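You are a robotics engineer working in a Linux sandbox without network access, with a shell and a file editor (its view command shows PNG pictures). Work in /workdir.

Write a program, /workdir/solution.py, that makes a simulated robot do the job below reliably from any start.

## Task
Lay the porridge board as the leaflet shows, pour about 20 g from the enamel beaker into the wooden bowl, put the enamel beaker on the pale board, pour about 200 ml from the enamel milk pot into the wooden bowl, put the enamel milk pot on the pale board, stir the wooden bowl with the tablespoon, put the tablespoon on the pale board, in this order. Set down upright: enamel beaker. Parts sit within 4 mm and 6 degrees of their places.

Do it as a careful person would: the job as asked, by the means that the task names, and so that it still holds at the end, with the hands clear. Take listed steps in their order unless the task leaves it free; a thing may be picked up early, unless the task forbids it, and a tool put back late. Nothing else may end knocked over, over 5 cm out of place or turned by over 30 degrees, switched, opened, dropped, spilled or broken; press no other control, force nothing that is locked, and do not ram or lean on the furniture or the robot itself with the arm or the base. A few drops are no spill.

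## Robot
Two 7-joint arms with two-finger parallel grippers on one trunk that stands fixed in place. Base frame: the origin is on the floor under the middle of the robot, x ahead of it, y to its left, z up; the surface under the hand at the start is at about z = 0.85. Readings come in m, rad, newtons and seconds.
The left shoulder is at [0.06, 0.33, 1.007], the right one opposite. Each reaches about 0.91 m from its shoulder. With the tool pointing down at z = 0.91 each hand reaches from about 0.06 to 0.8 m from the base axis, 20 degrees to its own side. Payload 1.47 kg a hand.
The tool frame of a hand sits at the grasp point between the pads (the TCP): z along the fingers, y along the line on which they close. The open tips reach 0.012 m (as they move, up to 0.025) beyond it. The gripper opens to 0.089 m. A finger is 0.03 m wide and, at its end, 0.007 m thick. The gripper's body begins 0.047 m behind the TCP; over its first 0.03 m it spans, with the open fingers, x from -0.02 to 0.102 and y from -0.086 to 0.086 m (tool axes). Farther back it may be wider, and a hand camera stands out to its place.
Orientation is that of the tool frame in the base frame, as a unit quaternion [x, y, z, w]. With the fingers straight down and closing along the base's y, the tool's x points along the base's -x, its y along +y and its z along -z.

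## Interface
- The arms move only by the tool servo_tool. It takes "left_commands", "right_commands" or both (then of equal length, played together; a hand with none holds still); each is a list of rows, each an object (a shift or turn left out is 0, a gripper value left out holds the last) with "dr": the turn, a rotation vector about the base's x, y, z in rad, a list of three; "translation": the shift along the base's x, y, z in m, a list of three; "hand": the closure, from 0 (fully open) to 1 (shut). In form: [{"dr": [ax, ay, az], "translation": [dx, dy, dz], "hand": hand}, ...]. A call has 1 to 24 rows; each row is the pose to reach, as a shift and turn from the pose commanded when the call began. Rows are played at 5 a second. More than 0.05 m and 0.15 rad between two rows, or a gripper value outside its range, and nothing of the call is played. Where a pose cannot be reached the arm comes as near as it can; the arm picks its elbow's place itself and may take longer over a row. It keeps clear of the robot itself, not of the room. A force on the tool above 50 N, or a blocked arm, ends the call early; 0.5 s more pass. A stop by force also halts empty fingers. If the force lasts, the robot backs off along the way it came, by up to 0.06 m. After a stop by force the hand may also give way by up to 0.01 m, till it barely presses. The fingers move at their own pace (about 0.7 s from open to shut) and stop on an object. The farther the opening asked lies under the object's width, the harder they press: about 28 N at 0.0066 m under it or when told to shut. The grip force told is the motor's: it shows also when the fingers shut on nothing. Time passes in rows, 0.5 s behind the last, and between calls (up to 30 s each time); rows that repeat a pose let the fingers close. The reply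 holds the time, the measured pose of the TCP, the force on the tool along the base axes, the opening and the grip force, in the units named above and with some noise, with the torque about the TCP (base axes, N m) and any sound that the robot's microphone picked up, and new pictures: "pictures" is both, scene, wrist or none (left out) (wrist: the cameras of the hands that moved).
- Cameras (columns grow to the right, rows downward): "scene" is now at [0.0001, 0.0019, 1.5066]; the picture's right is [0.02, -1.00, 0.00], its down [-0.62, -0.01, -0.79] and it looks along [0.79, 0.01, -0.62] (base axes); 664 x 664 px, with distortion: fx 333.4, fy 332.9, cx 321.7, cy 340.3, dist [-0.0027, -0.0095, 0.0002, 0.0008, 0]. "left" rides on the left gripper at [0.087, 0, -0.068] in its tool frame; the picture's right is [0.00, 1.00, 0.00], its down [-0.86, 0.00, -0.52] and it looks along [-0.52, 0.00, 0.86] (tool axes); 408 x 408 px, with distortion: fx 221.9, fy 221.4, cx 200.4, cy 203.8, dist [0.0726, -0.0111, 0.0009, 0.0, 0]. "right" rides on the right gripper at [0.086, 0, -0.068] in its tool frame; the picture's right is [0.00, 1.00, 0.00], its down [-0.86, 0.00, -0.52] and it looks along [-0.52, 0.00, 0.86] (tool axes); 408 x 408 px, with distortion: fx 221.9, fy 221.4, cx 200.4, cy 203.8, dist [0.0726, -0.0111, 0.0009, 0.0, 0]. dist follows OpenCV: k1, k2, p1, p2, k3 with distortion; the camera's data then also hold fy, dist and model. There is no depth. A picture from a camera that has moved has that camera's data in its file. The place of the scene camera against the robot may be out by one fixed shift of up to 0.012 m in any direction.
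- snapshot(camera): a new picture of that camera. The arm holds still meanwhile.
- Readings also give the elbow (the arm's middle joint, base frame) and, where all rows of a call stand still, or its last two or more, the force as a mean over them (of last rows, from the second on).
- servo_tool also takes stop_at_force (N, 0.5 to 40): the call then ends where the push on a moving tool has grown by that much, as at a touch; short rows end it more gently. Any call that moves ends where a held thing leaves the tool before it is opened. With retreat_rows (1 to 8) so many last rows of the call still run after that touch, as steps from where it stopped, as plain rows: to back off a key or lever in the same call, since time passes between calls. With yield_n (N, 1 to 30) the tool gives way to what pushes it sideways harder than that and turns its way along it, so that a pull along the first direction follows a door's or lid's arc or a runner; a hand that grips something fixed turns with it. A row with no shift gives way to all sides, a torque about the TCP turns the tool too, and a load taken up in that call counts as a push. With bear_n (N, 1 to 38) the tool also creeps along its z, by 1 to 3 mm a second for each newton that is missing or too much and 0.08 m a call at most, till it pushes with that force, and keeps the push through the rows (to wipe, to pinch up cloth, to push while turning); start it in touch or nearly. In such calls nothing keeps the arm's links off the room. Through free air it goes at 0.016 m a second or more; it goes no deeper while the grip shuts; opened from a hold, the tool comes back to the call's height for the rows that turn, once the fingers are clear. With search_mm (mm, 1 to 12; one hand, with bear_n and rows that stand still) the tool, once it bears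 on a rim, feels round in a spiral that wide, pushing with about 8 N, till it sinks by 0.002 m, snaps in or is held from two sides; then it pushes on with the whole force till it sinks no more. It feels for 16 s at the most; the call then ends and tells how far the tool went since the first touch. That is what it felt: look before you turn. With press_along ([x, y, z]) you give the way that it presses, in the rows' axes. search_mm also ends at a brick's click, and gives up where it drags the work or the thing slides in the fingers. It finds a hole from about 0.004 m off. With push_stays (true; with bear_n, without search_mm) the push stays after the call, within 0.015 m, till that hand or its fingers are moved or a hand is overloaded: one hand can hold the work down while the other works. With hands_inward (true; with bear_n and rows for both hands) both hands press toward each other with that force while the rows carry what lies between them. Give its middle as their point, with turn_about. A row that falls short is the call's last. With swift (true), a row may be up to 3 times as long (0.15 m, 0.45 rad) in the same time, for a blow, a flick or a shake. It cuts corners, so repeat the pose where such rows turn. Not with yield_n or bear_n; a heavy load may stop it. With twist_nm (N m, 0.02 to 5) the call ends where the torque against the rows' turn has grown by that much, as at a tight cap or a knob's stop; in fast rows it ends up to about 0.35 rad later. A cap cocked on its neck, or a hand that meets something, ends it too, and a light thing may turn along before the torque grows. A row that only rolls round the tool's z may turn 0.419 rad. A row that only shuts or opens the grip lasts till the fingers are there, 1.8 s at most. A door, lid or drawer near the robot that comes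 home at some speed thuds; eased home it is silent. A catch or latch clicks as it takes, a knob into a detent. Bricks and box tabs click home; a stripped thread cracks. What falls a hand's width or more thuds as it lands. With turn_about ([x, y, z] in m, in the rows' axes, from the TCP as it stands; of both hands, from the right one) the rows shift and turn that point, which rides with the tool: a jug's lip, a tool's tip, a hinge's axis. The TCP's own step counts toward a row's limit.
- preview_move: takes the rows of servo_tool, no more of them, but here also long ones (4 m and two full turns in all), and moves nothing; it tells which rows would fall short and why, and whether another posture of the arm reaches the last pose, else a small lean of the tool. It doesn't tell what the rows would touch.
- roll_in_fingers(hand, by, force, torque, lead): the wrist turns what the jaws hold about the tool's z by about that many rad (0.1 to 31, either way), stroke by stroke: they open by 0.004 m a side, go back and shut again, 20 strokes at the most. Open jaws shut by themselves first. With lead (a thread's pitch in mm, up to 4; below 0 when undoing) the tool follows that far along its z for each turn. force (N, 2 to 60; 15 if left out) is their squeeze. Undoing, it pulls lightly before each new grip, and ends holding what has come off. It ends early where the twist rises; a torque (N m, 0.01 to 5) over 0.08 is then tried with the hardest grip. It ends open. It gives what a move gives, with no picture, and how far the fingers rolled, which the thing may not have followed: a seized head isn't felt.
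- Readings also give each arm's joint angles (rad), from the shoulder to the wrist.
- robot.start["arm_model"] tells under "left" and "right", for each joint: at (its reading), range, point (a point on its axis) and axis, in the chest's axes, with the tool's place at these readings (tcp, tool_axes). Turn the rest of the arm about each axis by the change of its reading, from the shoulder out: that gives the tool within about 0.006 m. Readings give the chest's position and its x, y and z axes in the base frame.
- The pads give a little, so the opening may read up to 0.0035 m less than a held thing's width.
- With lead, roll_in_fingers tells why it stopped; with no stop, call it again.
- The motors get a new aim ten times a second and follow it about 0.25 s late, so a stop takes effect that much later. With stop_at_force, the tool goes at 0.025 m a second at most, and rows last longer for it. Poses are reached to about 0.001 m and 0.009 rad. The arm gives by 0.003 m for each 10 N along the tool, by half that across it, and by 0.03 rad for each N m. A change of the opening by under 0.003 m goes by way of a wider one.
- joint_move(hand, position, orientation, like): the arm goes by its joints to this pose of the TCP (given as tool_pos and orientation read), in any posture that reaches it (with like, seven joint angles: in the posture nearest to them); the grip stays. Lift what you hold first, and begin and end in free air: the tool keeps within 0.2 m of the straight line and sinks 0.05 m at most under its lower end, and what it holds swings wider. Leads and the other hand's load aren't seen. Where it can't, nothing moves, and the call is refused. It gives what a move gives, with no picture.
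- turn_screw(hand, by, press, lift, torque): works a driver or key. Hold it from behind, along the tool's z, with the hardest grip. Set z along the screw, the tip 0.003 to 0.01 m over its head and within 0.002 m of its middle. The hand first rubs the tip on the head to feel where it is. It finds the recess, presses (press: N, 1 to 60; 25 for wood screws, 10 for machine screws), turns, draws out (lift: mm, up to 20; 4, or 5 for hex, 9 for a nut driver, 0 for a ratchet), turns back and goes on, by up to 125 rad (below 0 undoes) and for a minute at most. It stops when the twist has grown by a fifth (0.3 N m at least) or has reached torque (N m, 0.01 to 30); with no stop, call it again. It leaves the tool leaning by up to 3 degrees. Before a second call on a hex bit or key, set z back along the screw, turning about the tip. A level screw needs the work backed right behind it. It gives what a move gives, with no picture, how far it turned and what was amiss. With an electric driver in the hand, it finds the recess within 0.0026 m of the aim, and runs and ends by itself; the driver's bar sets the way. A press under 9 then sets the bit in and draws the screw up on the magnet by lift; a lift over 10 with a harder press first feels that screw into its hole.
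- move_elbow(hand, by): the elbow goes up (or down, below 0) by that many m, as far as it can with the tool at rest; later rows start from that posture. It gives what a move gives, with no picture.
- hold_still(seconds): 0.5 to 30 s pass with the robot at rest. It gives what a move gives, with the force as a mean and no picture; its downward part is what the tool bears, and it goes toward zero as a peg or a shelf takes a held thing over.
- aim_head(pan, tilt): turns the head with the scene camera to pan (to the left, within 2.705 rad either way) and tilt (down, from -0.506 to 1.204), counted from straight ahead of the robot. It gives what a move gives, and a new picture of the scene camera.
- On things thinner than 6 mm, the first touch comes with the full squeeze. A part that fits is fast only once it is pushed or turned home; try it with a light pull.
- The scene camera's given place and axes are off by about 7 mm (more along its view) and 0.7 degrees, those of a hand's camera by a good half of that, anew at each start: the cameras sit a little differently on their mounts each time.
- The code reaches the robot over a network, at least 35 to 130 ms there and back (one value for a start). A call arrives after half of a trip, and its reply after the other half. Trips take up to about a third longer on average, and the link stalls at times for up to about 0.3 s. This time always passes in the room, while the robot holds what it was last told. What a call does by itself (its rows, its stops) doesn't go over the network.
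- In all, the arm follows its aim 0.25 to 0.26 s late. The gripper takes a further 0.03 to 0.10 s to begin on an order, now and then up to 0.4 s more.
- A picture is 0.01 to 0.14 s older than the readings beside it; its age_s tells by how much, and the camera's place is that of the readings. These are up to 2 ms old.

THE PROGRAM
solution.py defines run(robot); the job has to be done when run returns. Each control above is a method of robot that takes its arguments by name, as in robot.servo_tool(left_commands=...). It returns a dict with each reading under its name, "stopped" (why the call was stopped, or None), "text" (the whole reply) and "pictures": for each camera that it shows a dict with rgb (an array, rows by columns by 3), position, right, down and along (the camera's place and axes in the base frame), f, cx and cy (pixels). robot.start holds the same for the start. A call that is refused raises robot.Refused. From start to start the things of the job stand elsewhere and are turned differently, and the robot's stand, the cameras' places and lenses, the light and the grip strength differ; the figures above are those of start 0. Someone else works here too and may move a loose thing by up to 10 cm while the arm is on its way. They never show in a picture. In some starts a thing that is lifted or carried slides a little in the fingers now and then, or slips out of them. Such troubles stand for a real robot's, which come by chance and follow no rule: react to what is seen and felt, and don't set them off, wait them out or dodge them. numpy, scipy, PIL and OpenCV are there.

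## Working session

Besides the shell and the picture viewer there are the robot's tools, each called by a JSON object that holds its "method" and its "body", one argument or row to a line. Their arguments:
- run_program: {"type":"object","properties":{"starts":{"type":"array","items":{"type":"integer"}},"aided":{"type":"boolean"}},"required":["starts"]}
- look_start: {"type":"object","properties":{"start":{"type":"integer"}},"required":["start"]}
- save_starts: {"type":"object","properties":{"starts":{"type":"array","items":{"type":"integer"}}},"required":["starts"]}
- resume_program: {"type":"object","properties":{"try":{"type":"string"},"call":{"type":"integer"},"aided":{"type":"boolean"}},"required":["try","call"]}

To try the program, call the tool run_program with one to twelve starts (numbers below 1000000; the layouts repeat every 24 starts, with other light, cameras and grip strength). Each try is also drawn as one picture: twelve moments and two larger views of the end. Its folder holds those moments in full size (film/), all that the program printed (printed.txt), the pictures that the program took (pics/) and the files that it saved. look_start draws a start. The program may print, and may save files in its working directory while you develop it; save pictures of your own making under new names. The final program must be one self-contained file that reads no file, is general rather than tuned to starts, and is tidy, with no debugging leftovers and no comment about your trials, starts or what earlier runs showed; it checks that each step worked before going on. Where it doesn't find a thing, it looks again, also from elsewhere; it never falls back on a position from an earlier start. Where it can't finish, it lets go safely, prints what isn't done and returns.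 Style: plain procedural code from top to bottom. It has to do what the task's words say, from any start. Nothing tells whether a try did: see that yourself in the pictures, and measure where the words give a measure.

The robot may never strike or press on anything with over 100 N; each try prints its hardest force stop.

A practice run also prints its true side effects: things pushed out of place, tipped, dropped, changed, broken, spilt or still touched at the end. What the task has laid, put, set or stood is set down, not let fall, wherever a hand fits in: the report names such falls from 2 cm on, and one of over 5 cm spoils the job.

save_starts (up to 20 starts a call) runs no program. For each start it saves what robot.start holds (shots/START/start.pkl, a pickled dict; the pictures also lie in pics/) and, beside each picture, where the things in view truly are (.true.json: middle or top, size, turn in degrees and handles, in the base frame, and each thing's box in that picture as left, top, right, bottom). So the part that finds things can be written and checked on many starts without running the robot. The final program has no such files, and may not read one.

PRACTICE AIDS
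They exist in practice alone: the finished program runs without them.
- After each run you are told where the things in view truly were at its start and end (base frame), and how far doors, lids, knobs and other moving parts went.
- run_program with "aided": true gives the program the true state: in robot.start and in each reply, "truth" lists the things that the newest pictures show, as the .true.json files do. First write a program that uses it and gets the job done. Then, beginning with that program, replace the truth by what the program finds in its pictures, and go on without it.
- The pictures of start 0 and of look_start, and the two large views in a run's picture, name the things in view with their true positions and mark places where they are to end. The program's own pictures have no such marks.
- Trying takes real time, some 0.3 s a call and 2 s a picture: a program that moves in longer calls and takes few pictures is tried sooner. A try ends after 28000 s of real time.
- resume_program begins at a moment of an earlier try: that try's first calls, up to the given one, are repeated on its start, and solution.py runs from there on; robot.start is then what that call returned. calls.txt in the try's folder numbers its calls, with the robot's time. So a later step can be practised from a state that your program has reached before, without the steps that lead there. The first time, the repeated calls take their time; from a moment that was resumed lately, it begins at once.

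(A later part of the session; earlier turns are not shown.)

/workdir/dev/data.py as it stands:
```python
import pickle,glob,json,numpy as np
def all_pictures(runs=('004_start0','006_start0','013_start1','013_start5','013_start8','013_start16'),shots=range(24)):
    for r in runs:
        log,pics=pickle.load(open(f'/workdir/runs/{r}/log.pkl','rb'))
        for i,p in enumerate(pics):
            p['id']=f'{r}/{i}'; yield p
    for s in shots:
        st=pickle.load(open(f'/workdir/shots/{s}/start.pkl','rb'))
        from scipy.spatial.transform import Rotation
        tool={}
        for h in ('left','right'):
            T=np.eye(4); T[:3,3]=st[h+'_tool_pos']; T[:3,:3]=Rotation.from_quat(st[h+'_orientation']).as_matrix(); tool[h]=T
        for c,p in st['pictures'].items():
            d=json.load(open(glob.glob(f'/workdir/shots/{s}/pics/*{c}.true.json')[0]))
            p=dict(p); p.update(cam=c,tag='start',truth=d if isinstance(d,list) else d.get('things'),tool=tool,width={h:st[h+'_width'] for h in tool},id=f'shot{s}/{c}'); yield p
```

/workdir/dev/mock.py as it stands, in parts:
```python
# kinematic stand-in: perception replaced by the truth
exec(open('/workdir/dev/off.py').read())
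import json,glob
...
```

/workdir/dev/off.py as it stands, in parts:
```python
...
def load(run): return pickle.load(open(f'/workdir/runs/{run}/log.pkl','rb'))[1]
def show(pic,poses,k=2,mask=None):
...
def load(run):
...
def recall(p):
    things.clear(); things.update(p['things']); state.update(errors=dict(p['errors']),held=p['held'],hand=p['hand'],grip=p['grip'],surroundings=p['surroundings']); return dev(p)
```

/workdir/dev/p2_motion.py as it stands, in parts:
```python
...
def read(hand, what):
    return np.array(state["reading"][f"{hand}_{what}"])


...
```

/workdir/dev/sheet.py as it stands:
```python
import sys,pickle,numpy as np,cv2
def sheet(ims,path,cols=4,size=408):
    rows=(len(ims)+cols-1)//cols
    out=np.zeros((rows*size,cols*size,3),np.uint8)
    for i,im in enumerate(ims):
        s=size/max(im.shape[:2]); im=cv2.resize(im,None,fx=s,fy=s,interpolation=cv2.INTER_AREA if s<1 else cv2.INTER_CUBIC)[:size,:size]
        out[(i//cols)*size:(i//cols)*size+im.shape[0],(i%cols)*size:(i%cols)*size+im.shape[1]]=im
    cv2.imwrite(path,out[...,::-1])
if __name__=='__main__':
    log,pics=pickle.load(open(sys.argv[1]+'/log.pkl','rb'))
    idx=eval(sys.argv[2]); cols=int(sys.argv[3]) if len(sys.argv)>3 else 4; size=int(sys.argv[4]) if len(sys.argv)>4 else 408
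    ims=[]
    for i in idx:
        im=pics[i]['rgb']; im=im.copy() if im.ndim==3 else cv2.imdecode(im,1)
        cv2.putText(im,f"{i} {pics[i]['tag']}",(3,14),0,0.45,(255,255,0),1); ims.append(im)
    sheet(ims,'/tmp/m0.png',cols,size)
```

{"method": "run_program", "body": {
  "starts": [0,5,1,23],
  "aided": true
}}

```text
start 0: the program ran to its end; ended at 466 s after 273 calls; force stops 0; side effects: none; picture: runs/014_start0/film.png
truly, at the start (base frame, m): porridge board middle [0.52, 0.058, 0.858], turned -90.0 degrees; wooden bowl middle [0.523, 0.304, 0.882], turned -88.0 degrees; raspberry jar middle [0.706, 0.301, 0.887], turned 106.0 degrees; hazelnut jar middle [0.784, 0.169, 0.887], turned 147.0 degrees; enamel beaker middle [0.698, -0.073, 0.893], turned -10.0 degrees; pale board top [0.727, 0.239, 0.861], turned -87.0 degrees; enamel milk pot middle [0.518, -0.221, 0.9], turned 93.0 degrees; tablespoon middle [0.594, -0.38, 0.859], turned 179.0 degrees
truly, at the end (base frame, m): porridge board middle [0.522, 0.063, 0.858], turned -92.0 degrees; wooden bowl middle [0.524, 0.1, 0.889], turned -81.0 degrees; raspberry jar middle [0.561, -0.029, 0.883], turned 58.0 degrees; hazelnut jar middle [0.477, -0.027, 0.883], turned -167.0 degrees; enamel beaker middle [0.762, 0.243, 0.904], turned -11.0 degrees; pale board top [0.727, 0.239, 0.861], turned -87.0 degrees; enamel milk pot middle [0.738, 0.123, 0.911], turned 107.0 degrees; tablespoon middle [0.296, 0.102, 0.859], turned -30.0 degrees; strawberry middle [0.613, 0.572, 0.889], turned -154.0 degrees
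truly, parts that move: left hot plate heat dial turns from 210 (shut) to 0 (open) degrees: 210 at the start, 210 to 210 on the way, 210 at the end; right hot plate heat dial turns from 210 (shut) to 0 (open) degrees: 210 at the start, 210 to 210 on the way, 210 at the end; kitchen scale tare button slides from 0 (shut) to 2 (open) mm: -0 at the start, -0 to -0 on the way, -0 at the end
 there? wooden bowl scene 0.73 1.00
[251 433|996]    there? enamel beaker scene 0.56 1.00
[251 433|996] chose right tablespoon cost 3.65 room 0.016 arm 0.190 margin 0.93 jerk 0.15 reach 0.558 of 25
[251 433|996] chose right None cost 0.12 room 0.114 arm 0.263 margin 0.63 jerk 0.11 reach 0.319 of 34
[253 436|1001]    picture 82 right 253 look
[253 436|1001]    rated tablespoon 0.86 [ 0.5942 -0.3807  0.858 ] 179 0
[253 436|1002] chose right tablespoon cost 3.51 room 0.017 arm 0.191 margin 0.66 jerk 0.15 reach 0.557 of 25
[255 439|1007]    picture 83 right 255 grasp
[255 439|1007]    there? tablespoon right 0.69 0.97
[255 439|1007]    rated tablespoon 0.77 [ 0.5944 -0.3798  0.858 ] 180 0
[259 445|1015] grasped tablespoon 0.017 [ 0.0006  0.0004 -0.0004] | err mm [0.4 0.2 0.5] yaw 180/179 tilt 0.0/0
[261 446|1018]    picture 84 right 261 check_hold
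[261 446|1019] hold tablespoon score 0.43 width 0.0170 moved mm [-4.   0.9 -3.4] deg [ 0.2  2.1 -0.7] | err mm [-3.1  1.1 -4. ] yaw 179/180 tilt 2.0/1
[262 446|1022]    picture 85 scene 262 keep_track
[262 446|1022]    there? wooden bowl scene 0.75 1.00
[262 446|1022]    there? enamel beaker scene 0.55 1.00
[262 446|1022] chose right tablespoon cost 1.95 room 0.029 arm 0.200 margin 0.97 jerk 0.13 reach 0.544 of 35
[265 454|1038]    picture 86 right 265 check_hold
[265 454|1038] hold tablespoon score 0.52 width 0.0170 moved mm [ 2.   0.  -0.1] deg [ 0.1 -0.6  0.4] | err mm [ 3.9 -2.1 -3.1] yaw -29/-29 tilt 0.7/2
[268 458|1046]    stopped: servo_tool stopped in row 10 (right hand): the force on the tool changed by as much as was asked; the commanded pose now lies on the row's line, as far along as the tool got
[268 458|1046] move ended right stopped in row 10 (right hand): the force on the tool changed by as much as was asked; the commanded pose now lies on the row's line, as far along as the tool got 0.017591927800331506 [ 0.257  0.318  0.941  2.072 -0.267  0.897 -1.281]
[268 458|1046] lowered tablespoon -0.0068 [-0.0001  0.0001] True
[270 462|1050] chose right None cost 1.84 room 0.118 arm 0.323 margin 1.30 jerk 0.09 reach 0.541 of 36
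[273 465|1058]    picture 87 scene 273 keep_track
[273 465|1058]    there? wooden bowl scene 0.75 1.00
[273 465|1058]    there? enamel beaker scene 0.59 1.00
Stopped: neither hand can get at the tablespoon.
[273 465|1058] recover neither hand can get at the tablespoon
Not done: stir the wooden bowl.
Not done: put the tablespoon on the pale board.
wall 1058.469625711441 cpu 89.524967146

start 5: the program ran to its end; ended at 283 s after 157 calls; force stops 0; side effects: none; picture: runs/014_start5/film.png
truly, at the start (base frame, m): porridge board middle [0.499, 0.011, 0.858], turned -87.0 degrees; wooden bowl middle [0.514, 0.251, 0.882], turned -91.0 degrees; raspberry jar middle [0.691, -0.02, 0.874], turned 4.0 degrees; hazelnut jar middle [0.725, 0.112, 0.887], turned 149.0 degrees; enamel beaker middle [0.69, -0.203, 0.893], turned -11.0 degrees; pale board top [0.724, 0.187, 0.861], turned -91.0 degrees; enamel milk pot middle [0.508, -0.223, 0.9], turned 83.0 degrees; tablespoon middle [0.593, -0.365, 0.859], turned 168.0 degrees
truly, at the end (base frame, m): porridge board middle [0.499, 0.011, 0.858], turned -87.0 degrees; wooden bowl middle [0.498, 0.05, 0.889], turned -76.0 degrees; raspberry jar middle [0.691, -0.02, 0.874], turned 4.0 degrees; hazelnut jar middle [0.725, 0.112, 0.887], turned 149.0 degrees; enamel beaker middle [0.69, -0.203, 0.893], turned -11.0 degrees; pale board top [0.724, 0.187, 0.861], turned -91.0 degrees; enamel milk pot middle [0.508, -0.223, 0.9], turned 83.0 degrees; tablespoon middle [0.593, -0.365, 0.859], turned 168.0 degrees; strawberry middle [0.613, 0.522, 0.889], turned -154.0 degrees; strawberry middle [0.632, 0.549, 0.909], turned -66.0 degrees
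truly, parts that move: left hot plate heat dial turns from 210 (shut) to 0 (open) degrees: 210 at the start, 210 to 210 on the way, 210 at the end
0.52 1.00
[145 254|598] chose right None cost 1.97 room 0.066 arm 0.194 margin 1.09 jerk 0.12 reach 0.582 of 36
[148 260|607]    picture 52 scene 148 keep_track
[148 260|607]    there? porridge board scene 0.88 0.85
[148 260|607]    there? raspberry jar scene 0.37 1.00
[148 260|607]    rated raspberry jar 0.64 [ 0.695  -0.0191  0.8704] 101 90
[148 260|607]    rated raspberry jar 0.62 [ 0.7004 -0.0147  0.8772] 111 92
[148 260|607]    rated raspberry jar 0.53 [ 0.6928 -0.0197  0.8728] -157 90
[148 260|607] moved: raspberry jar [ 0.695  -0.0191  0.8704]
[148 260|608] chose left None cost 0.24 room 0.087 arm 0.203 margin 0.85 jerk 0.19 reach 0.491 of 30
[150 265|616]    picture 53 left 150 look
[150 265|616]    rated raspberry jar 0.61 [ 0.6919 -0.02    0.8687] 95 93
[150 265|616]    rated raspberry jar 0.6 [ 0.6925 -0.0234  0.8724] -90 77
[150 265|616]    rated raspberry jar 0.68 [ 0.688  -0.0137  0.876 ] 0 0
[150 265|616]    rated raspberry jar 0.59 [ 0.6905 -0.0376  0.876 ] 0 0
[150 265|616] chose left None cost 1.94 room 0.103 arm 0.221 margin 0.93 jerk 0.12 reach 0.506 of 36
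[152 270|623] chose left raspberry jar cost 0.67 room 0.028 arm 0.112 margin 0.87 jerk 0.18 reach 0.602 of 88
[152 270|625] chose right raspberry jar cost 0.79 room 0.025 arm 0.106 margin 0.88 jerk 0.19 reach 0.602 of 76
[152 270|625] chose left None cost 0.23 room 0.089 arm 0.209 margin 0.85 jerk 0.18 reach 0.485 of 32
[154 277|636]    picture 54 left 154 look
[154 277|636]    rated raspberry jar 0.68 [ 0.688  -0.0137  0.876 ] 0 0
[154 277|636]    rated raspberry jar 0.61 [ 0.6888 -0.0286  0.876 ] -1 0
[154 277|637]    rated raspberry jar 0.64 [ 0.6908 -0.0171  0.8752] 89 100
[154 277|637]    rated raspberry jar 0.43 [ 0.6931 -0.0261  0.8726] -90 113
[154 277|637] chose left None cost 1.92 room 0.117 arm 0.240 margin 0.93 jerk 0.13 reach 0.499 of 36
[157 283|648]    picture 55 scene 157 keep_track
[157 283|648]    there? porridge board scene 0.88 0.85
Stopped: neither hand can get at the raspberry jar.
[157 283|648] recover neither hand can get at the raspberry jar
Not done: lay the raspberry jar on the porridge board.
Not done: lay the hazelnut jar on the porridge board.
Not done: pour 20 g from the enamel beaker.
Not done: put the enamel beaker on the pale board.
Not done: pour 200 ml from the enamel milk pot.
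Not done: put the enamel milk pot on the pale board.
Not done: stir the wooden bowl.
Not done: put the tablespoon on the pale board.
wall 648.4014856815338 cpu 168.951851589

start 1: the program ran to its end; ended at 534 s after 332 calls; force stops 0; side effects: none; picture: runs/014_start1/film.png
truly, at the start (base frame, m): porridge board middle [0.503, 0.03, 0.858], turned -89.0 degrees; wooden bowl middle [0.536, 0.273, 0.882], turned -96.0 degrees; raspberry jar middle [0.726, 0.312, 0.887], turned -164.0 degrees; hazelnut jar middle [0.678, 0.051, 0.881], turned -172.0 degrees; enamel beaker middle [0.68, -0.033, 0.893], turned -67.0 degrees; pale board top [0.72, 0.235, 0.861], turned -90.0 degrees; enamel milk pot middle [0.54, -0.22, 0.9], turned 150.0 degrees; tablespoon middle [0.625, -0.367, 0.859], turned 2.0 degrees
truly, at the end (base frame, m): porridge board middle [0.506, 0.031, 0.858], turned -90.0 degrees; wooden bowl middle [0.508, 0.069, 0.889], turned -95.0 degrees; raspberry jar middle [0.547, -0.062, 0.883], turned 152.0 degrees; hazelnut jar middle [0.463, -0.06, 0.889], turned -69.0 degrees; enamel beaker middle [0.755, 0.237, 0.904], turned -67.0 degrees; pale board top [0.72, 0.235, 0.861], turned -90.0 degrees; enamel milk pot middle [0.719, 0.134, 0.911], turned 111.0 degrees; tablespoon middle [0.674, 0.285, 0.87], turned -90.0 degrees; strawberry middle [0.613, 0.572, 0.889], turned -154.0 degrees
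truly, parts that move: left hot plate heat dial turns from 210 (shut) to 0 (open) degrees: 210 at the start, 210 to 210 on the way, 210 at the end; right hot plate heat dial turns from 210 (shut) to 0 (open) degrees: 210 at the start, 210 to 210 on the way, 210 at the end
0004 -0.0001 -0.    ] | err mm [-0.5 -0.5  0.5] yaw -7/-6 tilt 0.0/0
[315 506|1204]    picture 103 left 315 check_hold
[315 506|1204] hold tablespoon score 0.69 width 0.0164 moved mm [-2.8  0.5 -0.3] deg [-0.4 -1.6  0.1] | err mm [-2.9  0.7 -0.1] yaw -6/-6 tilt 1.7/0
[316 506|1207]    picture 104 scene 316 keep_track
[316 506|1208]    there? enamel milk pot scene 0.72 0.89
[316 506|1208]    there? enamel beaker scene 0.39 1.00
[316 506|1208]    rated enamel beaker 0.44 [0.8639 0.1416 0.8925] 0 0
[316 506|1208]    rated enamel beaker 0.49 [0.7596 0.2379 0.9035] 0 0
[316 506|1208]    rated enamel beaker 0.38 [0.7112 0.163  0.9035] 0 0
[316 506|1208] moved: enamel beaker None
[316 506|1208] chose left tablespoon cost 1.61 room 0.010 arm 0.209 margin 1.25 jerk 0.11 reach 0.575 of 43
[319 513|1231]    picture 105 left 319 check_hold
[319 513|1231] hold tablespoon score 0.49 width 0.0164 moved mm [1.1 0.2 0.2] deg [ 1.4 -5.3  0.7] | err mm [-1.1 -1.   2.3] yaw 16/15 tilt 46.5/53
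[320 515|1252] STEP put the tablespoon on the pale board
[321 515|1256]    picture 106 scene 321 keep_track
[321 515|1256]    there? pale board scene 0.73 0.56
[321 515|1256]    there? wooden bowl scene 0.65 0.87
[321 515|1257] chose left tablespoon cost 3.41 room 0.008 arm 0.151 margin 1.16 jerk 0.20 reach 0.590 of 10
[323 521|1272]    picture 107 left 323 check_hold
[323 521|1273] hold tablespoon score 0.66 width 0.0164 moved mm [ 0.4 -1.4 -0.7] deg [ 5.5 -1.  -1.1] | err mm [0.1 1.6 0.2] yaw -91/-90 tilt 5.5/6
[326 525|1281]    stopped: servo_tool stopped in row 8 (left hand): the force on the tool changed by as much as was asked; the commanded pose now lies on the row's line, as far along as the tool got
[326 525|1281] move ended left stopped in row 8 (left hand): the force on the tool changed by as much as was asked; the commanded pose now lies on the row's line, as far along as the tool got 0.022801405781357576 [-0.459  0.653  0.374  1.443  0.291  1.173 -1.838]
[326 525|1281] lowered tablespoon -0.0013 [-0.0001  0.0001] True
[328 528|1286] chose left None cost 0.24 room 0.076 arm 0.225 margin 0.90 jerk 0.17 reach 0.391 of 32
[330 531|1292]    picture 108 left 330 look
[330 531|1292]    rated tablespoon 0.9 [0.6731 0.2849 0.869 ] -89 0
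[330 531|1292] on pale? tablespoon [0.0494 0.0463 0.011 ] | err mm [-0.9 -0.1  0.5] yaw -89/-90 tilt 0.0/0
[330 531|1292] chose left None cost 1.90 room 0.113 arm 0.258 margin 0.64 jerk 0.12 reach 0.409 of 36
wall 1296.7618074417114 cpu 114.295585304

start 23: the program ran to its end; ended at 475 s after 280 calls; force stops 0; side effects: none; picture: runs/014_start23/film.png
truly, at the start (base frame, m): porridge board middle [0.53, -0.05, 0.858], turned -90.0 degrees; wooden bowl middle [0.479, 0.206, 0.882], turned -4.0 degrees; raspberry jar middle [0.689, 0.247, 0.887], turned 57.0 degrees; hazelnut jar middle [0.754, 0.136, 0.887], turned -10.0 degrees; enamel beaker middle [0.653, -0.285, 0.893], turned 159.0 degrees; pale board top [0.727, 0.139, 0.861], turned -92.0 degrees; enamel milk pot middle [0.52, -0.265, 0.9], turned 90.0 degrees; tablespoon middle [0.564, -0.413, 0.859], turned 165.0 degrees
truly, at the end (base frame, m): porridge board middle [0.53, -0.05, 0.858], turned -90.0 degrees; wooden bowl middle [0.531, -0.01, 0.889], turned -5.0 degrees; raspberry jar middle [0.572, -0.143, 0.883], turned 58.0 degrees; hazelnut jar middle [0.488, -0.141, 0.883], turned 39.0 degrees; enamel beaker middle [0.762, 0.141, 0.904], turned -143.0 degrees; pale board top [0.727, 0.139, 0.861], turned -92.0 degrees; enamel milk pot middle [0.7, 0.023, 0.911], turned -119.0 degrees; tablespoon middle [0.697, 0.199, 0.87], turned -108.0 degrees; strawberry middle [0.613, 0.472, 0.889], turned -154.0 degrees; strawberry middle [0.632, 0.499, 0.909], turned -66.0 degrees; strawberry middle [0.617, 0.504, 0.888], turned -86.0 degrees
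truly, parts that move: left hot plate heat dial turns from 210 (shut) to 0 (open) degrees: 210 at the start, 210 to 210 on the way, 210 at the end
n 0.24 jerk 0.16 reach 0.598 of 49
[257 441|1146]    picture 82 left 257 grasp
[257 441|1146]    rated tablespoon 0.89 [0.3598 0.1645 0.858 ] -60 0
[261 447|1156] grasped tablespoon 0.0159 [ 0.0003  0.0007 -0.0016] | err mm [-1.2 -5.5  0.5] yaw -60/-60 tilt 0.0/0
[263 448|1159]    picture 83 left 263 check_hold
[263 448|1159] hold tablespoon score 0.64 width 0.0159 moved mm [-0.6 -0.8 -5.2] deg [4.7 3.6 0.1] | err mm [-0.8 -3.5 -7.3] yaw -59/-58 tilt 6.3/1
[264 448|1162]    picture 84 scene 264 keep_track
[264 448|1162]    there? pale board scene 0.71 0.54
[264 448|1162]    there? wooden bowl scene 0.65 1.00
[264 448|1162]    there? enamel milk pot scene 0.75 0.94
[264 448|1162]    there? enamel beaker scene 0.57 1.00
[264 448|1162] chose left tablespoon cost 2.00 room 0.010 arm 0.209 margin 0.33 jerk 0.15 reach 0.600 of 31
[267 455|1182]    picture 85 left 267 check_hold
[267 455|1182] hold tablespoon score 0.49 width 0.0159 moved mm [ 0.3 -0.7  3. ] deg [-1.8  1.1  0.2] | err mm [ 0.2  2.1 -3.3] yaw -120/-119 tilt 50.0/46
[268 456|1198] STEP put the tablespoon on the pale board
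[269 456|1201]    picture 86 scene 269 keep_track
[269 456|1201]    there? wooden bowl scene 0.58 0.87
[269 456|1202] chose left tablespoon cost 3.34 room 0.019 arm 0.139 margin 0.84 jerk 0.23 reach 0.637 of 5
[271 460|1211]    picture 87 left 271 check_hold
[271 460|1211] hold tablespoon score 0.63 width 0.0159 moved mm [0.5 2.1 6.4] deg [-4.8  3.3  2. ] | err mm [-1.3  1.1  2.6] yaw -105/-107 tilt 5.7/3
[274 464|1220]    stopped: servo_tool stopped in row 7 (left hand): the force on the tool changed by as much as was asked; the commanded pose now lies on the row's line, as far along as the tool got
[274 464|1220] move ended left stopped in row 7 (left hand): the force on the tool changed by as much as was asked; the commanded pose now lies on the row's line, as far along as the tool got 0.025526269924457324 [-0.302  0.829  0.583  1.192 -0.195  1.23  -1.723]
[274 464|1220] lowered tablespoon 0.0006 [ 0.0014 -0.0006] True
[276 468|1226] chose left None cost 0.25 room 0.072 arm 0.196 margin 1.02 jerk 0.17 reach 0.422 of 32
[278 471|1233]    picture 88 left 278 look
[278 471|1233]    rated tablespoon 0.88 [0.6974 0.1985 0.869 ] -108 0
[278 471|1233] on pale? tablespoon [0.0576 0.0322 0.011 ] | err mm [ 0.4 -0.5  0.5] yaw -108/-108 tilt 0.0/0
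[278 471|1233] chose left None cost 1.91 room 0.114 arm 0.239 margin 0.67 jerk 0.14 reach 0.437 of 36
wall 1239.250637769699 cpu 185.884822481
```

```bash
cd /workdir; grep -v "   picture\|chose .* None\|move ended.*as was asked\|   stopped:" runs/014_start0/printed.txt | cut -c1-210 | head -150
```

```text
['stopped', 'text', 'taken', 'truth', 'pictures']
[4 8|32]    rated porridge board 0.96 [0.5123 0.0501 0.858 ] -91 0
[4 8|32]    rated porridge board 0.96 [0.5122 0.0501 0.858 ] -91 0
[4 8|32]    rated porridge board 0.96 [0.5122 0.0501 0.858 ] -91 0
[4 8|35]    rated pale board 0.89 [0.7196 0.2242 0.858 ] 92 0
[4 8|35]    rated pale board 0.89 [0.7195 0.2247 0.858 ] 92 0
[4 8|35]    rated pale board 0.74 [0.6988 0.1536 0.858 ] 82 0
[32 52|109] calibrated {'left': array([-0.0002,  0.0031,  0.0018,  0.003 , -0.0018, -0.0039]), 'right': array([-0.0019,  0.0007, -0.0101,  0.0008,  0.005 , -0.0112]), 'scene': array([-0.0057, -0.0016,  0.0053, 
[32 52|110]    rated wooden bowl 0.85 [0.5232 0.3053 0.8815] 0 0
[32 52|111]    rated wooden bowl 0.6 [0.5224 0.3362 0.8815] 0 0
[32 52|111]    rated wooden bowl 0.53 [0.5535 0.342  0.8815] 0 0
[32 52|112]    rated enamel milk pot 0.77 [ 0.5194 -0.2415  0.899 ] 93 0
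[32 52|113]    rated enamel milk pot 0.47 [ 0.5437 -0.4801  0.899 ] -72 0
[32 52|114]    rated enamel milk pot 0.47 [ 0.5539 -0.4699  0.899 ] -69 0
[32 52|116]    rated raspberry jar 0.87 [0.7064 0.3023 0.887 ] 0 0
[32 52|117]    rated raspberry jar 0.5 [0.676  0.2823 0.8853] 30 89
[32 52|118]    rated raspberry jar 0.46 [0.7001 0.2978 0.8845] 30 50
[32 52|121]    rated hazelnut jar 0.88 [0.7842 0.1699 0.887 ] 0 0
[32 52|122]    rated hazelnut jar 0.42 [0.7819 0.1683 0.8877] 25 73
[32 52|123]    rated hazelnut jar 0.5 [0.8395 0.1787 0.8757] -176 84
[32 52|124]    rated enamel beaker 0.83 [ 0.6977 -0.0732  0.8925] 0 0
[32 52|125]    rated enamel beaker 0.42 [0.7858 0.1483 0.9035] 0 0
[32 52|126]    rated enamel beaker 0.3 [ 0.7443 -0.1817  0.8925] 0 0
[32 52|140]    rated tablespoon 0.79 [ 0.5954 -0.3791  0.858 ] 176 0
[32 52|141]    rated tablespoon 0.63 [ 0.7505 -0.2525  0.858 ] 93 0
[32 52|142]    rated tablespoon 0.58 [ 0.7471 -0.2201  0.858 ] -100 0
[32 52|143] calibrated {'left': array([-0.0002,  0.0032,  0.0018,  0.0032, -0.0016, -0.0039]), 'right': array([-0.0019,  0.0007, -0.0101,  0.0008,  0.005 , -0.0113]), 'scene': array([-0.0056, -0.0015,  0.0052, 
[32 52|143]     porridge board [0.5204 0.0576 0.85  ] | err mm [ 0.4 -0.4  0. ] yaw -90/-90 tilt 0.0/0
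[32 52|143]     pale board [0.7269 0.2403 0.85  ] | err mm [-0.1  1.3  0.5] yaw 93/-87 tilt 0.0/0
[32 52|143]     wooden bowl [0.5232 0.3053 0.85  ] | err mm [ 0.2  1.3 -0.5] yaw 0/-88 tilt 0.0/0
[32 52|143]     enamel milk pot [ 0.5194 -0.2415  0.85  ] | err mm [ 0.4 -0.5  0. ] yaw 93/93 tilt 0.0/0
[32 52|143]     raspberry jar [0.7064 0.3023 0.861 ] | err mm [0.4 1.3 0. ] yaw -0/106 tilt 0.0/0
[32 52|143]     hazelnut jar [0.7842 0.1699 0.861 ] | err mm [ 0.2  0.9 -0. ] yaw 0/147 tilt 0.0/0
[32 52|143]     enamel beaker [ 0.6977 -0.0732  0.85  ] | err mm [-0.3 -0.2 -0.5] yaw 0/-10 tilt 0.0/0
[32 52|143]     tablespoon [ 0.5954 -0.3791  0.85  ] | err mm [1.4 0.9 0.5] yaw 176/179 tilt 0.0/0
[32 52|143] STEP lay the wooden bowl on the porridge board
[33 52|169] chose left wooden bowl cost 0.43 room 0.029 arm 0.182 margin 0.63 jerk 0.14 reach 0.378 of 89
[33 52|170] chose right wooden bowl cost 0.92 room 0.049 arm 0.186 margin 0.88 jerk 0.21 reach 0.603 of 67
[35 77|177]    rated wooden bowl 0.98 [0.5233 0.3035 0.8815] 0 0
[35 77|180] chose left wooden bowl cost 0.38 room 0.029 arm 0.182 margin 0.51 jerk 0.14 reach 0.378 of 88
[37 81|186]    rated wooden bowl 0.94 [0.5234 0.3035 0.8815] 0 0
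[45 92|200]    rated wooden bowl 0.47 [0.5348 0.3059 0.8815] 0 0
[45 92|201]    rated wooden bowl 0.95 [0.5747 0.3411 0.8815] 0 0
[45 92|201]    rated wooden bowl 0.75 [0.5758 0.3519 0.8815] 0 0
[45 92|201]    rated wooden bowl 0.82 [0.5829 0.3376 0.8815] 0 0
[45 92|203] chose left wooden bowl cost 0.95 room 0.018 arm 0.182 margin 0.51 jerk 0.12 reach 0.525 of 78
[47 96|208]    rated wooden bowl 0.9 [0.5747 0.3411 0.8815] 0 0
[51 102|213] grasped wooden bowl 0.0071 [-0.0009 -0.0003  0.0002] | err mm [-1.3  1.1 -0.5] yaw -0/-82 tilt 0.0/0
[53 103|217] hold wooden bowl score 0.61 width 0.0071 moved mm [-8.9 -0.7 -2. ] deg [-0.  12.8  2.3] | err mm [-9.6  1.3 -4. ] yaw 2/-81 tilt 12.6/3
[54 103|220] chose left wooden bowl cost 0.96 room 0.017 arm 0.176 margin 0.97 jerk 0.08 reach 0.452 of 24
[56 107|227] hold wooden bowl score 0.67 width 0.0071 moved mm [ 3.6 -1.9 -2.3] deg [ 0.4 -0.3 -1.7] | err mm [-9.2 -7.8  8.1] yaw -2/-81 tilt 0.5/11
[59 110|233] lowered wooden bowl 0.0122 [ 0.001  -0.0004] True
[63 115|242]    rated wooden bowl 0.94 [0.5301 0.1039 0.8975] -1 0
[65 118|247] in recess? wooden bowl [-0.0091  0.0122  0.0055] 3.793974257354076 | err mm [-0.6  1.6  2. ] yaw -1/-84 tilt 3.8/6
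[68 123|256]    there? porridge board scene 0.90 0.85
[68 123|258] chose left wooden bowl cost 0.31 room 0.119 arm 0.172 margin 0.94 jerk 0.11 reach 0.512 of 90
[68 123|259] chose right wooden bowl cost 0.41 room 0.069 arm 0.142 margin 0.93 jerk 0.17 reach 0.595 of 80
[70 129|267]    rated wooden bowl 0.94 [0.5305 0.1033 0.8975] -1 0
[70 129|269] chose left wooden bowl cost 0.27 room 0.108 arm 0.173 margin 0.70 jerk 0.11 reach 0.475 of 90
[72 133|276]    rated wooden bowl 0.86 [0.5306 0.1037 0.8975] -1 0
[76 138|282] grasped wooden bowl 0.0073 [ 0.0007 -0.0007 -0.0009] | err mm [-1.4 -0.3  5.5] yaw -1/-84 tilt 0.0/6
[78 139|286] hold wooden bowl score 0.60 width 0.0073 moved mm [9.5 2.7 5.1] deg [-1.  -5.5  2. ] | err mm [6.3 1.9 4.5] yaw 2/-82 tilt 5.9/6
[79 139|290]    there? porridge board scene 0.89 0.84
[79 139|290] chose left wooden bowl cost 0.08 room 0.109 arm 0.157 margin 1.08 jerk 0.07 reach 0.466 of 24
[81 142|295] hold wooden bowl score 0.60 width 0.0073 moved mm [-3.5  1.5 -0.2] deg [-0.3 -0.8 -0. ] | err mm [3.6 3.3 3.2] yaw -1/-84 tilt 0.6/2
[84 146|301] lowered wooden bowl 0.0046 [0.     0.0009] True
[88 151|310]    rated wooden bowl 0.95 [0.5159 0.0969 0.8885] 0 0
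[90 154|314] in recess? wooden bowl [ 0.0001 -0.0036  0.0006] 2.2064370800227913 | err mm [-0.2  1.   0.1] yaw -0/-84 tilt 2.2/1
[93 158|323]    there? porridge board scene 0.90 0.85
[93 158|325] chose left wooden bowl cost 0.30 room 0.119 arm 0.179 margin 0.93 jerk 0.11 reach 0.504 of 91
[93 158|327] chose right wooden bowl cost 0.40 room 0.071 arm 0.141 margin 0.93 jerk 0.16 reach 0.594 of 80
[95 165|335]    rated wooden bowl 0.96 [0.5169 0.0943 0.8885] 0 0
[95 165|337] chose left wooden bowl cost 0.27 room 0.113 arm 0.182 margin 0.67 jerk 0.11 reach 0.466 of 92
[97 169|342]    rated wooden bowl 0.93 [0.5171 0.0964 0.8885] 0 0
[101 175|349] grasped wooden bowl 0.0073 [0.0014 0.0009 0.0004] | err mm [ 1.1  0.4 -0.5] yaw -0/-84 tilt 0.0/1
[103 176|352] hold wooden bowl score 0.65 width 0.0073 moved mm [-1.   1.   0.3] deg [-2.4  0.4 -1.5] | err mm [-0.9 -0.1 -0.6] yaw -2/-84 tilt 2.3/2
[104 176|355]    there? porridge board scene 0.88 0.82
[104 176|356] chose left wooden bowl cost 0.06 room 0.118 arm 0.169 margin 1.00 jerk 0.07 reach 0.441 of 28
[106 178|361] hold wooden bowl score 0.65 width 0.0073 moved mm [-0.3  0.4 -0.1] deg [-0.4 -0.  -0.5] | err mm [-1.2 -0.1 -0.6] yaw -0/-82 tilt 0.6/0
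[109 183|367] lowered wooden bowl -0.0016 [ 0.     -0.0009] True
[113 188|374]    rated wooden bowl 0.96 [0.5216 0.0977 0.8885] 0 0
[115 190|379] in recess? wooden bowl [-0.0023  0.0023  0.0003] 3.3932425727135436 | err mm [-0.8  1.1 -0.3] yaw -0/-82 tilt 3.4/0
[118 195|387]    there? porridge board scene 0.90 0.84
[118 195|388] chose left wooden bowl cost 0.30 room 0.120 arm 0.179 margin 0.92 jerk 0.11 reach 0.504 of 93
[118 195|389] chose right wooden bowl cost 0.40 room 0.071 arm 0.138 margin 0.93 jerk 0.16 reach 0.594 of 80
[120 201|398]    rated wooden bowl 0.96 [0.522  0.0982 0.8885] 0 0
[120 201|399] chose left wooden bowl cost 0.27 room 0.112 arm 0.182 margin 0.67 jerk 0.11 reach 0.467 of 90
[122 206|407]    rated wooden bowl 0.93 [0.5219 0.0964 0.8885] 0 0
[126 212|415] grasped wooden bowl 0.007 [-0.0012  0.0003 -0.0006] | err mm [-0.1 -0.6 -0.5] yaw -0/-82 tilt 0.0/0
[128 213|419] hold wooden bowl score 0.64 width 0.0070 moved mm [-0.7  1.6  1.6] deg [-2.2  0.5 -1.3] | err mm [-0.5 -0.8 -0.7] yaw -2/-82 tilt 2.3/2
[129 213|423]    there? porridge board scene 0.89 0.82
[129 213|424] chose left wooden bowl cost 0.06 room 0.117 arm 0.166 margin 1.00 jerk 0.07 reach 0.439 of 28
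[131 215|428] hold wooden bowl score 0.64 width 0.0070 moved mm [0.4 1.  0.6] deg [ 0.  -0.2 -0.6] | err mm [0.1 0.6 0.5] yaw -1/-81 tilt 0.4/1
[134 219|434] lowered wooden bowl 0.0002 [-0.0003 -0.0006] True
[138 225|443]    rated wooden bowl 0.96 [0.5203 0.0973 0.8885] -1 0
[140 228|447] in recess? wooden bowl [-0.0012  0.0009  0.0004] 3.0712278410480676 | err mm [-0.9  1.6 -0.2] yaw -1/-80 tilt 3.1/0
[140 228|447] STEP lay the raspberry jar on the porridge board
[143 232|456]    there? porridge board scene 0.90 0.84
[143 232|458] chose left raspberry jar cost 0.54 room 0.028 arm 0.126 margin 0.90 jerk 0.13 reach 0.546 of 86
[145 238|465]    rated raspberry jar 0.98 [0.7064 0.3015 0.887 ] 0 0
[145 238|467] chose left raspberry jar cost 0.46 room 0.028 arm 0.125 margin 1.08 jerk 0.10 reach 0.545 of 86
[147 242|473]    rated raspberry jar 0.98 [0.7064 0.3015 0.887 ] 0 0
[151 248|483] grasped raspberry jar 0.0472 [0.0009 0.0009 0.0003] | err mm [ 0.4  0.5 -0. ] yaw 0/106 tilt 0.0/0
[153 250|486] hold raspberry jar score 0.77 width 0.0472 moved mm [-0.6 -0.   1.1] deg [2.6 5.  0. ] | err mm [-1.   0.   1.1] yaw 0/106 tilt 5.6/0
[154 250|489]    there? porridge board scene 0.90 0.84
[154 250|490] chose left raspberry jar cost 0.75 room 0.028 arm 0.116 margin 1.24 jerk 0.10 reach 0.546 of 17
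[156 255|501] hold raspberry jar score 0.68 width 0.0472 moved mm [0.2 0.3 0.2] deg [-0.6 -0.1 -0.1] | err mm [0.1 0.6 1.9] yaw -45/60 tilt 0.6/6
[159 259|507] lowered raspberry jar 0.0064 [-0.0002  0.0007] True
[160 276|542] felt time: 276.3
left_tool_pos: [0.5599, -0.0244, 0.9001]
left_orientation: [0.762, -0.608, 0.173, 0.137]
left_wrist_force: [-5.7, -1.4, 7.2]
left_mean force: [-0.96, -0.03, 6.55]
left_ft_torque: [-0.1, 0.19, 0.04]
left_width: 0.0472
left_grip_force: 27.7
left_joint angles: [-0.113, 0.459, 0.724, 1.904, 0.047, 0.574, -0.873]
left_elbow: [0.226, 0.3124, 1.255]
right_tool_pos: [0.2997, -0.4458, 1.1894]
r [-0.0005  0.0048  0.0012]
[164 282|552]    rated raspberry jar 0.98 [ 0.5613 -0.0294  0.883 ] -47 0
[166 285|556] in recess? raspberry jar [-0.0008 -0.0001 -0.0023] 1.0497967401275186 | err mm [ 0.7 -0.6 -2.3] yaw -47/58 tilt 1.0/0
[166 285|556] STEP lay the hazelnut jar on the porridge board
[169 290|564]    there? porridge board scene 0.76 0.64
[169 290|565] chose left hazelnut jar cost 1.43 room 0.024 arm 0.099 margin 0.83 jerk 0.28 reach 0.552 of 86
[169 290|565] chose right hazelnut jar cost 6.37 room 0.008 arm 0.030 margin 0.67 jerk 0.59 reach 0.641 of 2
[171 296|573]    rated hazelnut jar 0.96 [0.7838 0.1694 0.887 ] 0 0
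[171 296|574] chose left hazelnut jar cost 1.29 room 0.024 arm 0.088 margin 0.90 jerk 0.16 reach 0.552 of 82
[173 298|578]    rated hazelnut jar 0.97 [0.7837 0.1695 0.887 ] 0 0
[177 305|586] grasped hazelnut jar 0.0479 [ 0.     -0.0002  0.001 ] | err mm [-0.3  0.5 -0. ] yaw -0/147 tilt 0.0/0
[179 306|590] hold hazelnut jar score 0.71 width 0.0479 moved mm [ 0.1 -0.6 -0.8] deg [-0.1 -0.9 -0.1] | err mm [-0.1 -0.9 -0.1] yaw 0/148 tilt 1.0/1
[180 306|593]    there? porridge board scene 0.76 0.64
[180 306|593] chose left hazelnut jar cost 0.87 room 0.024 arm 0.122 margin 0.91 jerk 0.19 reach 0.553 of 16
[182 312|604] hold hazelnut jar score 0.77 width 0.0479 moved mm [-1.5 -1.7 -1. ] deg [-3.2  3.6 -0.1] | err mm [-0.8 -2.6 -0.3] yaw 43/-169 tilt 4.9/1
[185 316|612] lowered hazelnut jar 0.0066 [-0.      0.0008] True
[186 319|619] felt time: 318.7
left_tool_pos: [0.4715, -0.0321, 0.9023]
left_orientation: [0.867, 0.356, 0.324, -0.129]
left_wrist_force: [0.4, -0.9, 0.7]
left_mean force: [-2.1, 0.02, 4.86]
left_ft_torque: [-0.05, 0.02, -0.01]
left_width: 0.0478
left_grip_force: 27.8
left_joint angles: [0.693, 0.442, 0.344, 1.768, -0.881, 1.297, 2.203]
left_elbow: [0.1779, 0.2103, 1.2509]
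right_tool_pos: [0.3, -0.4457, 1.1893]
righ [-0.0026 -0.0017  0.0013]
[190 325|630]    rated hazelnut jar 0.98 [ 0.4773 -0.0263  0.883 ] 44 0
[192 328|635] in recess? hazelnut jar [-0.0003 -0.0003 -0.0026] 1.1328914149377067 | err mm [ 1.1  0.  -2.6] yaw 44/-167 tilt 1.1/0
[192 328|635] STEP pour 20 g from the enamel beaker
```

View /workdir/runs/014_start0/film.png

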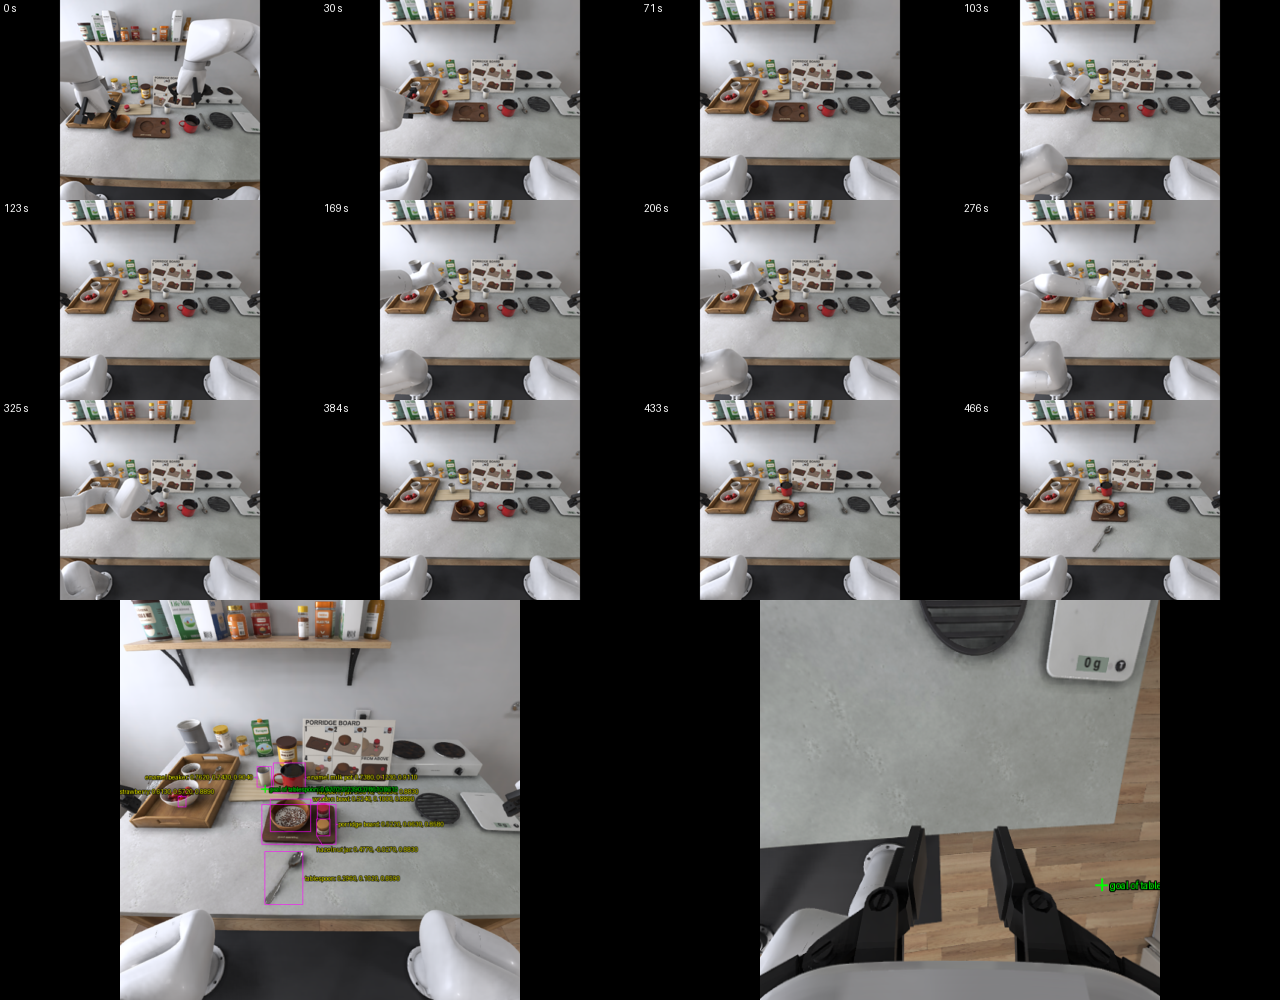

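```bash
cd /workdir; cat > /tmp/v1.py <<'E'
exec(open('/workdir/dev/off.py').read())
import sys
run=sys.argv[1]; P=load(run); sel=eval(sys.argv[2]) if len(sys.argv)>2 else None
ims=[]
for i,p in enumerate(P):
    if (sel is None and 'check_hold' in p['tag']) or (sel is not None and i in sel):
        q=recall(p); n=p['held']
        im=show(q,{n:p['tool'][p['hand']]@p['grip']} if n and p['cam']!='scene' else p['things'],1 if p['cam']=='scene' else 2)
        cv2.putText(im,f"{i} {p['tag']} {n}",(3,24),0,0.8,(255,255,0),2); ims.append(im)
sheet(ims[:12],'/tmp/m0.png',4 if len(ims)>6 else 3,408 if len(ims)>6 else 540)
E
python3 /tmp/v1.py 014_start0
```

```text
(no output)
```

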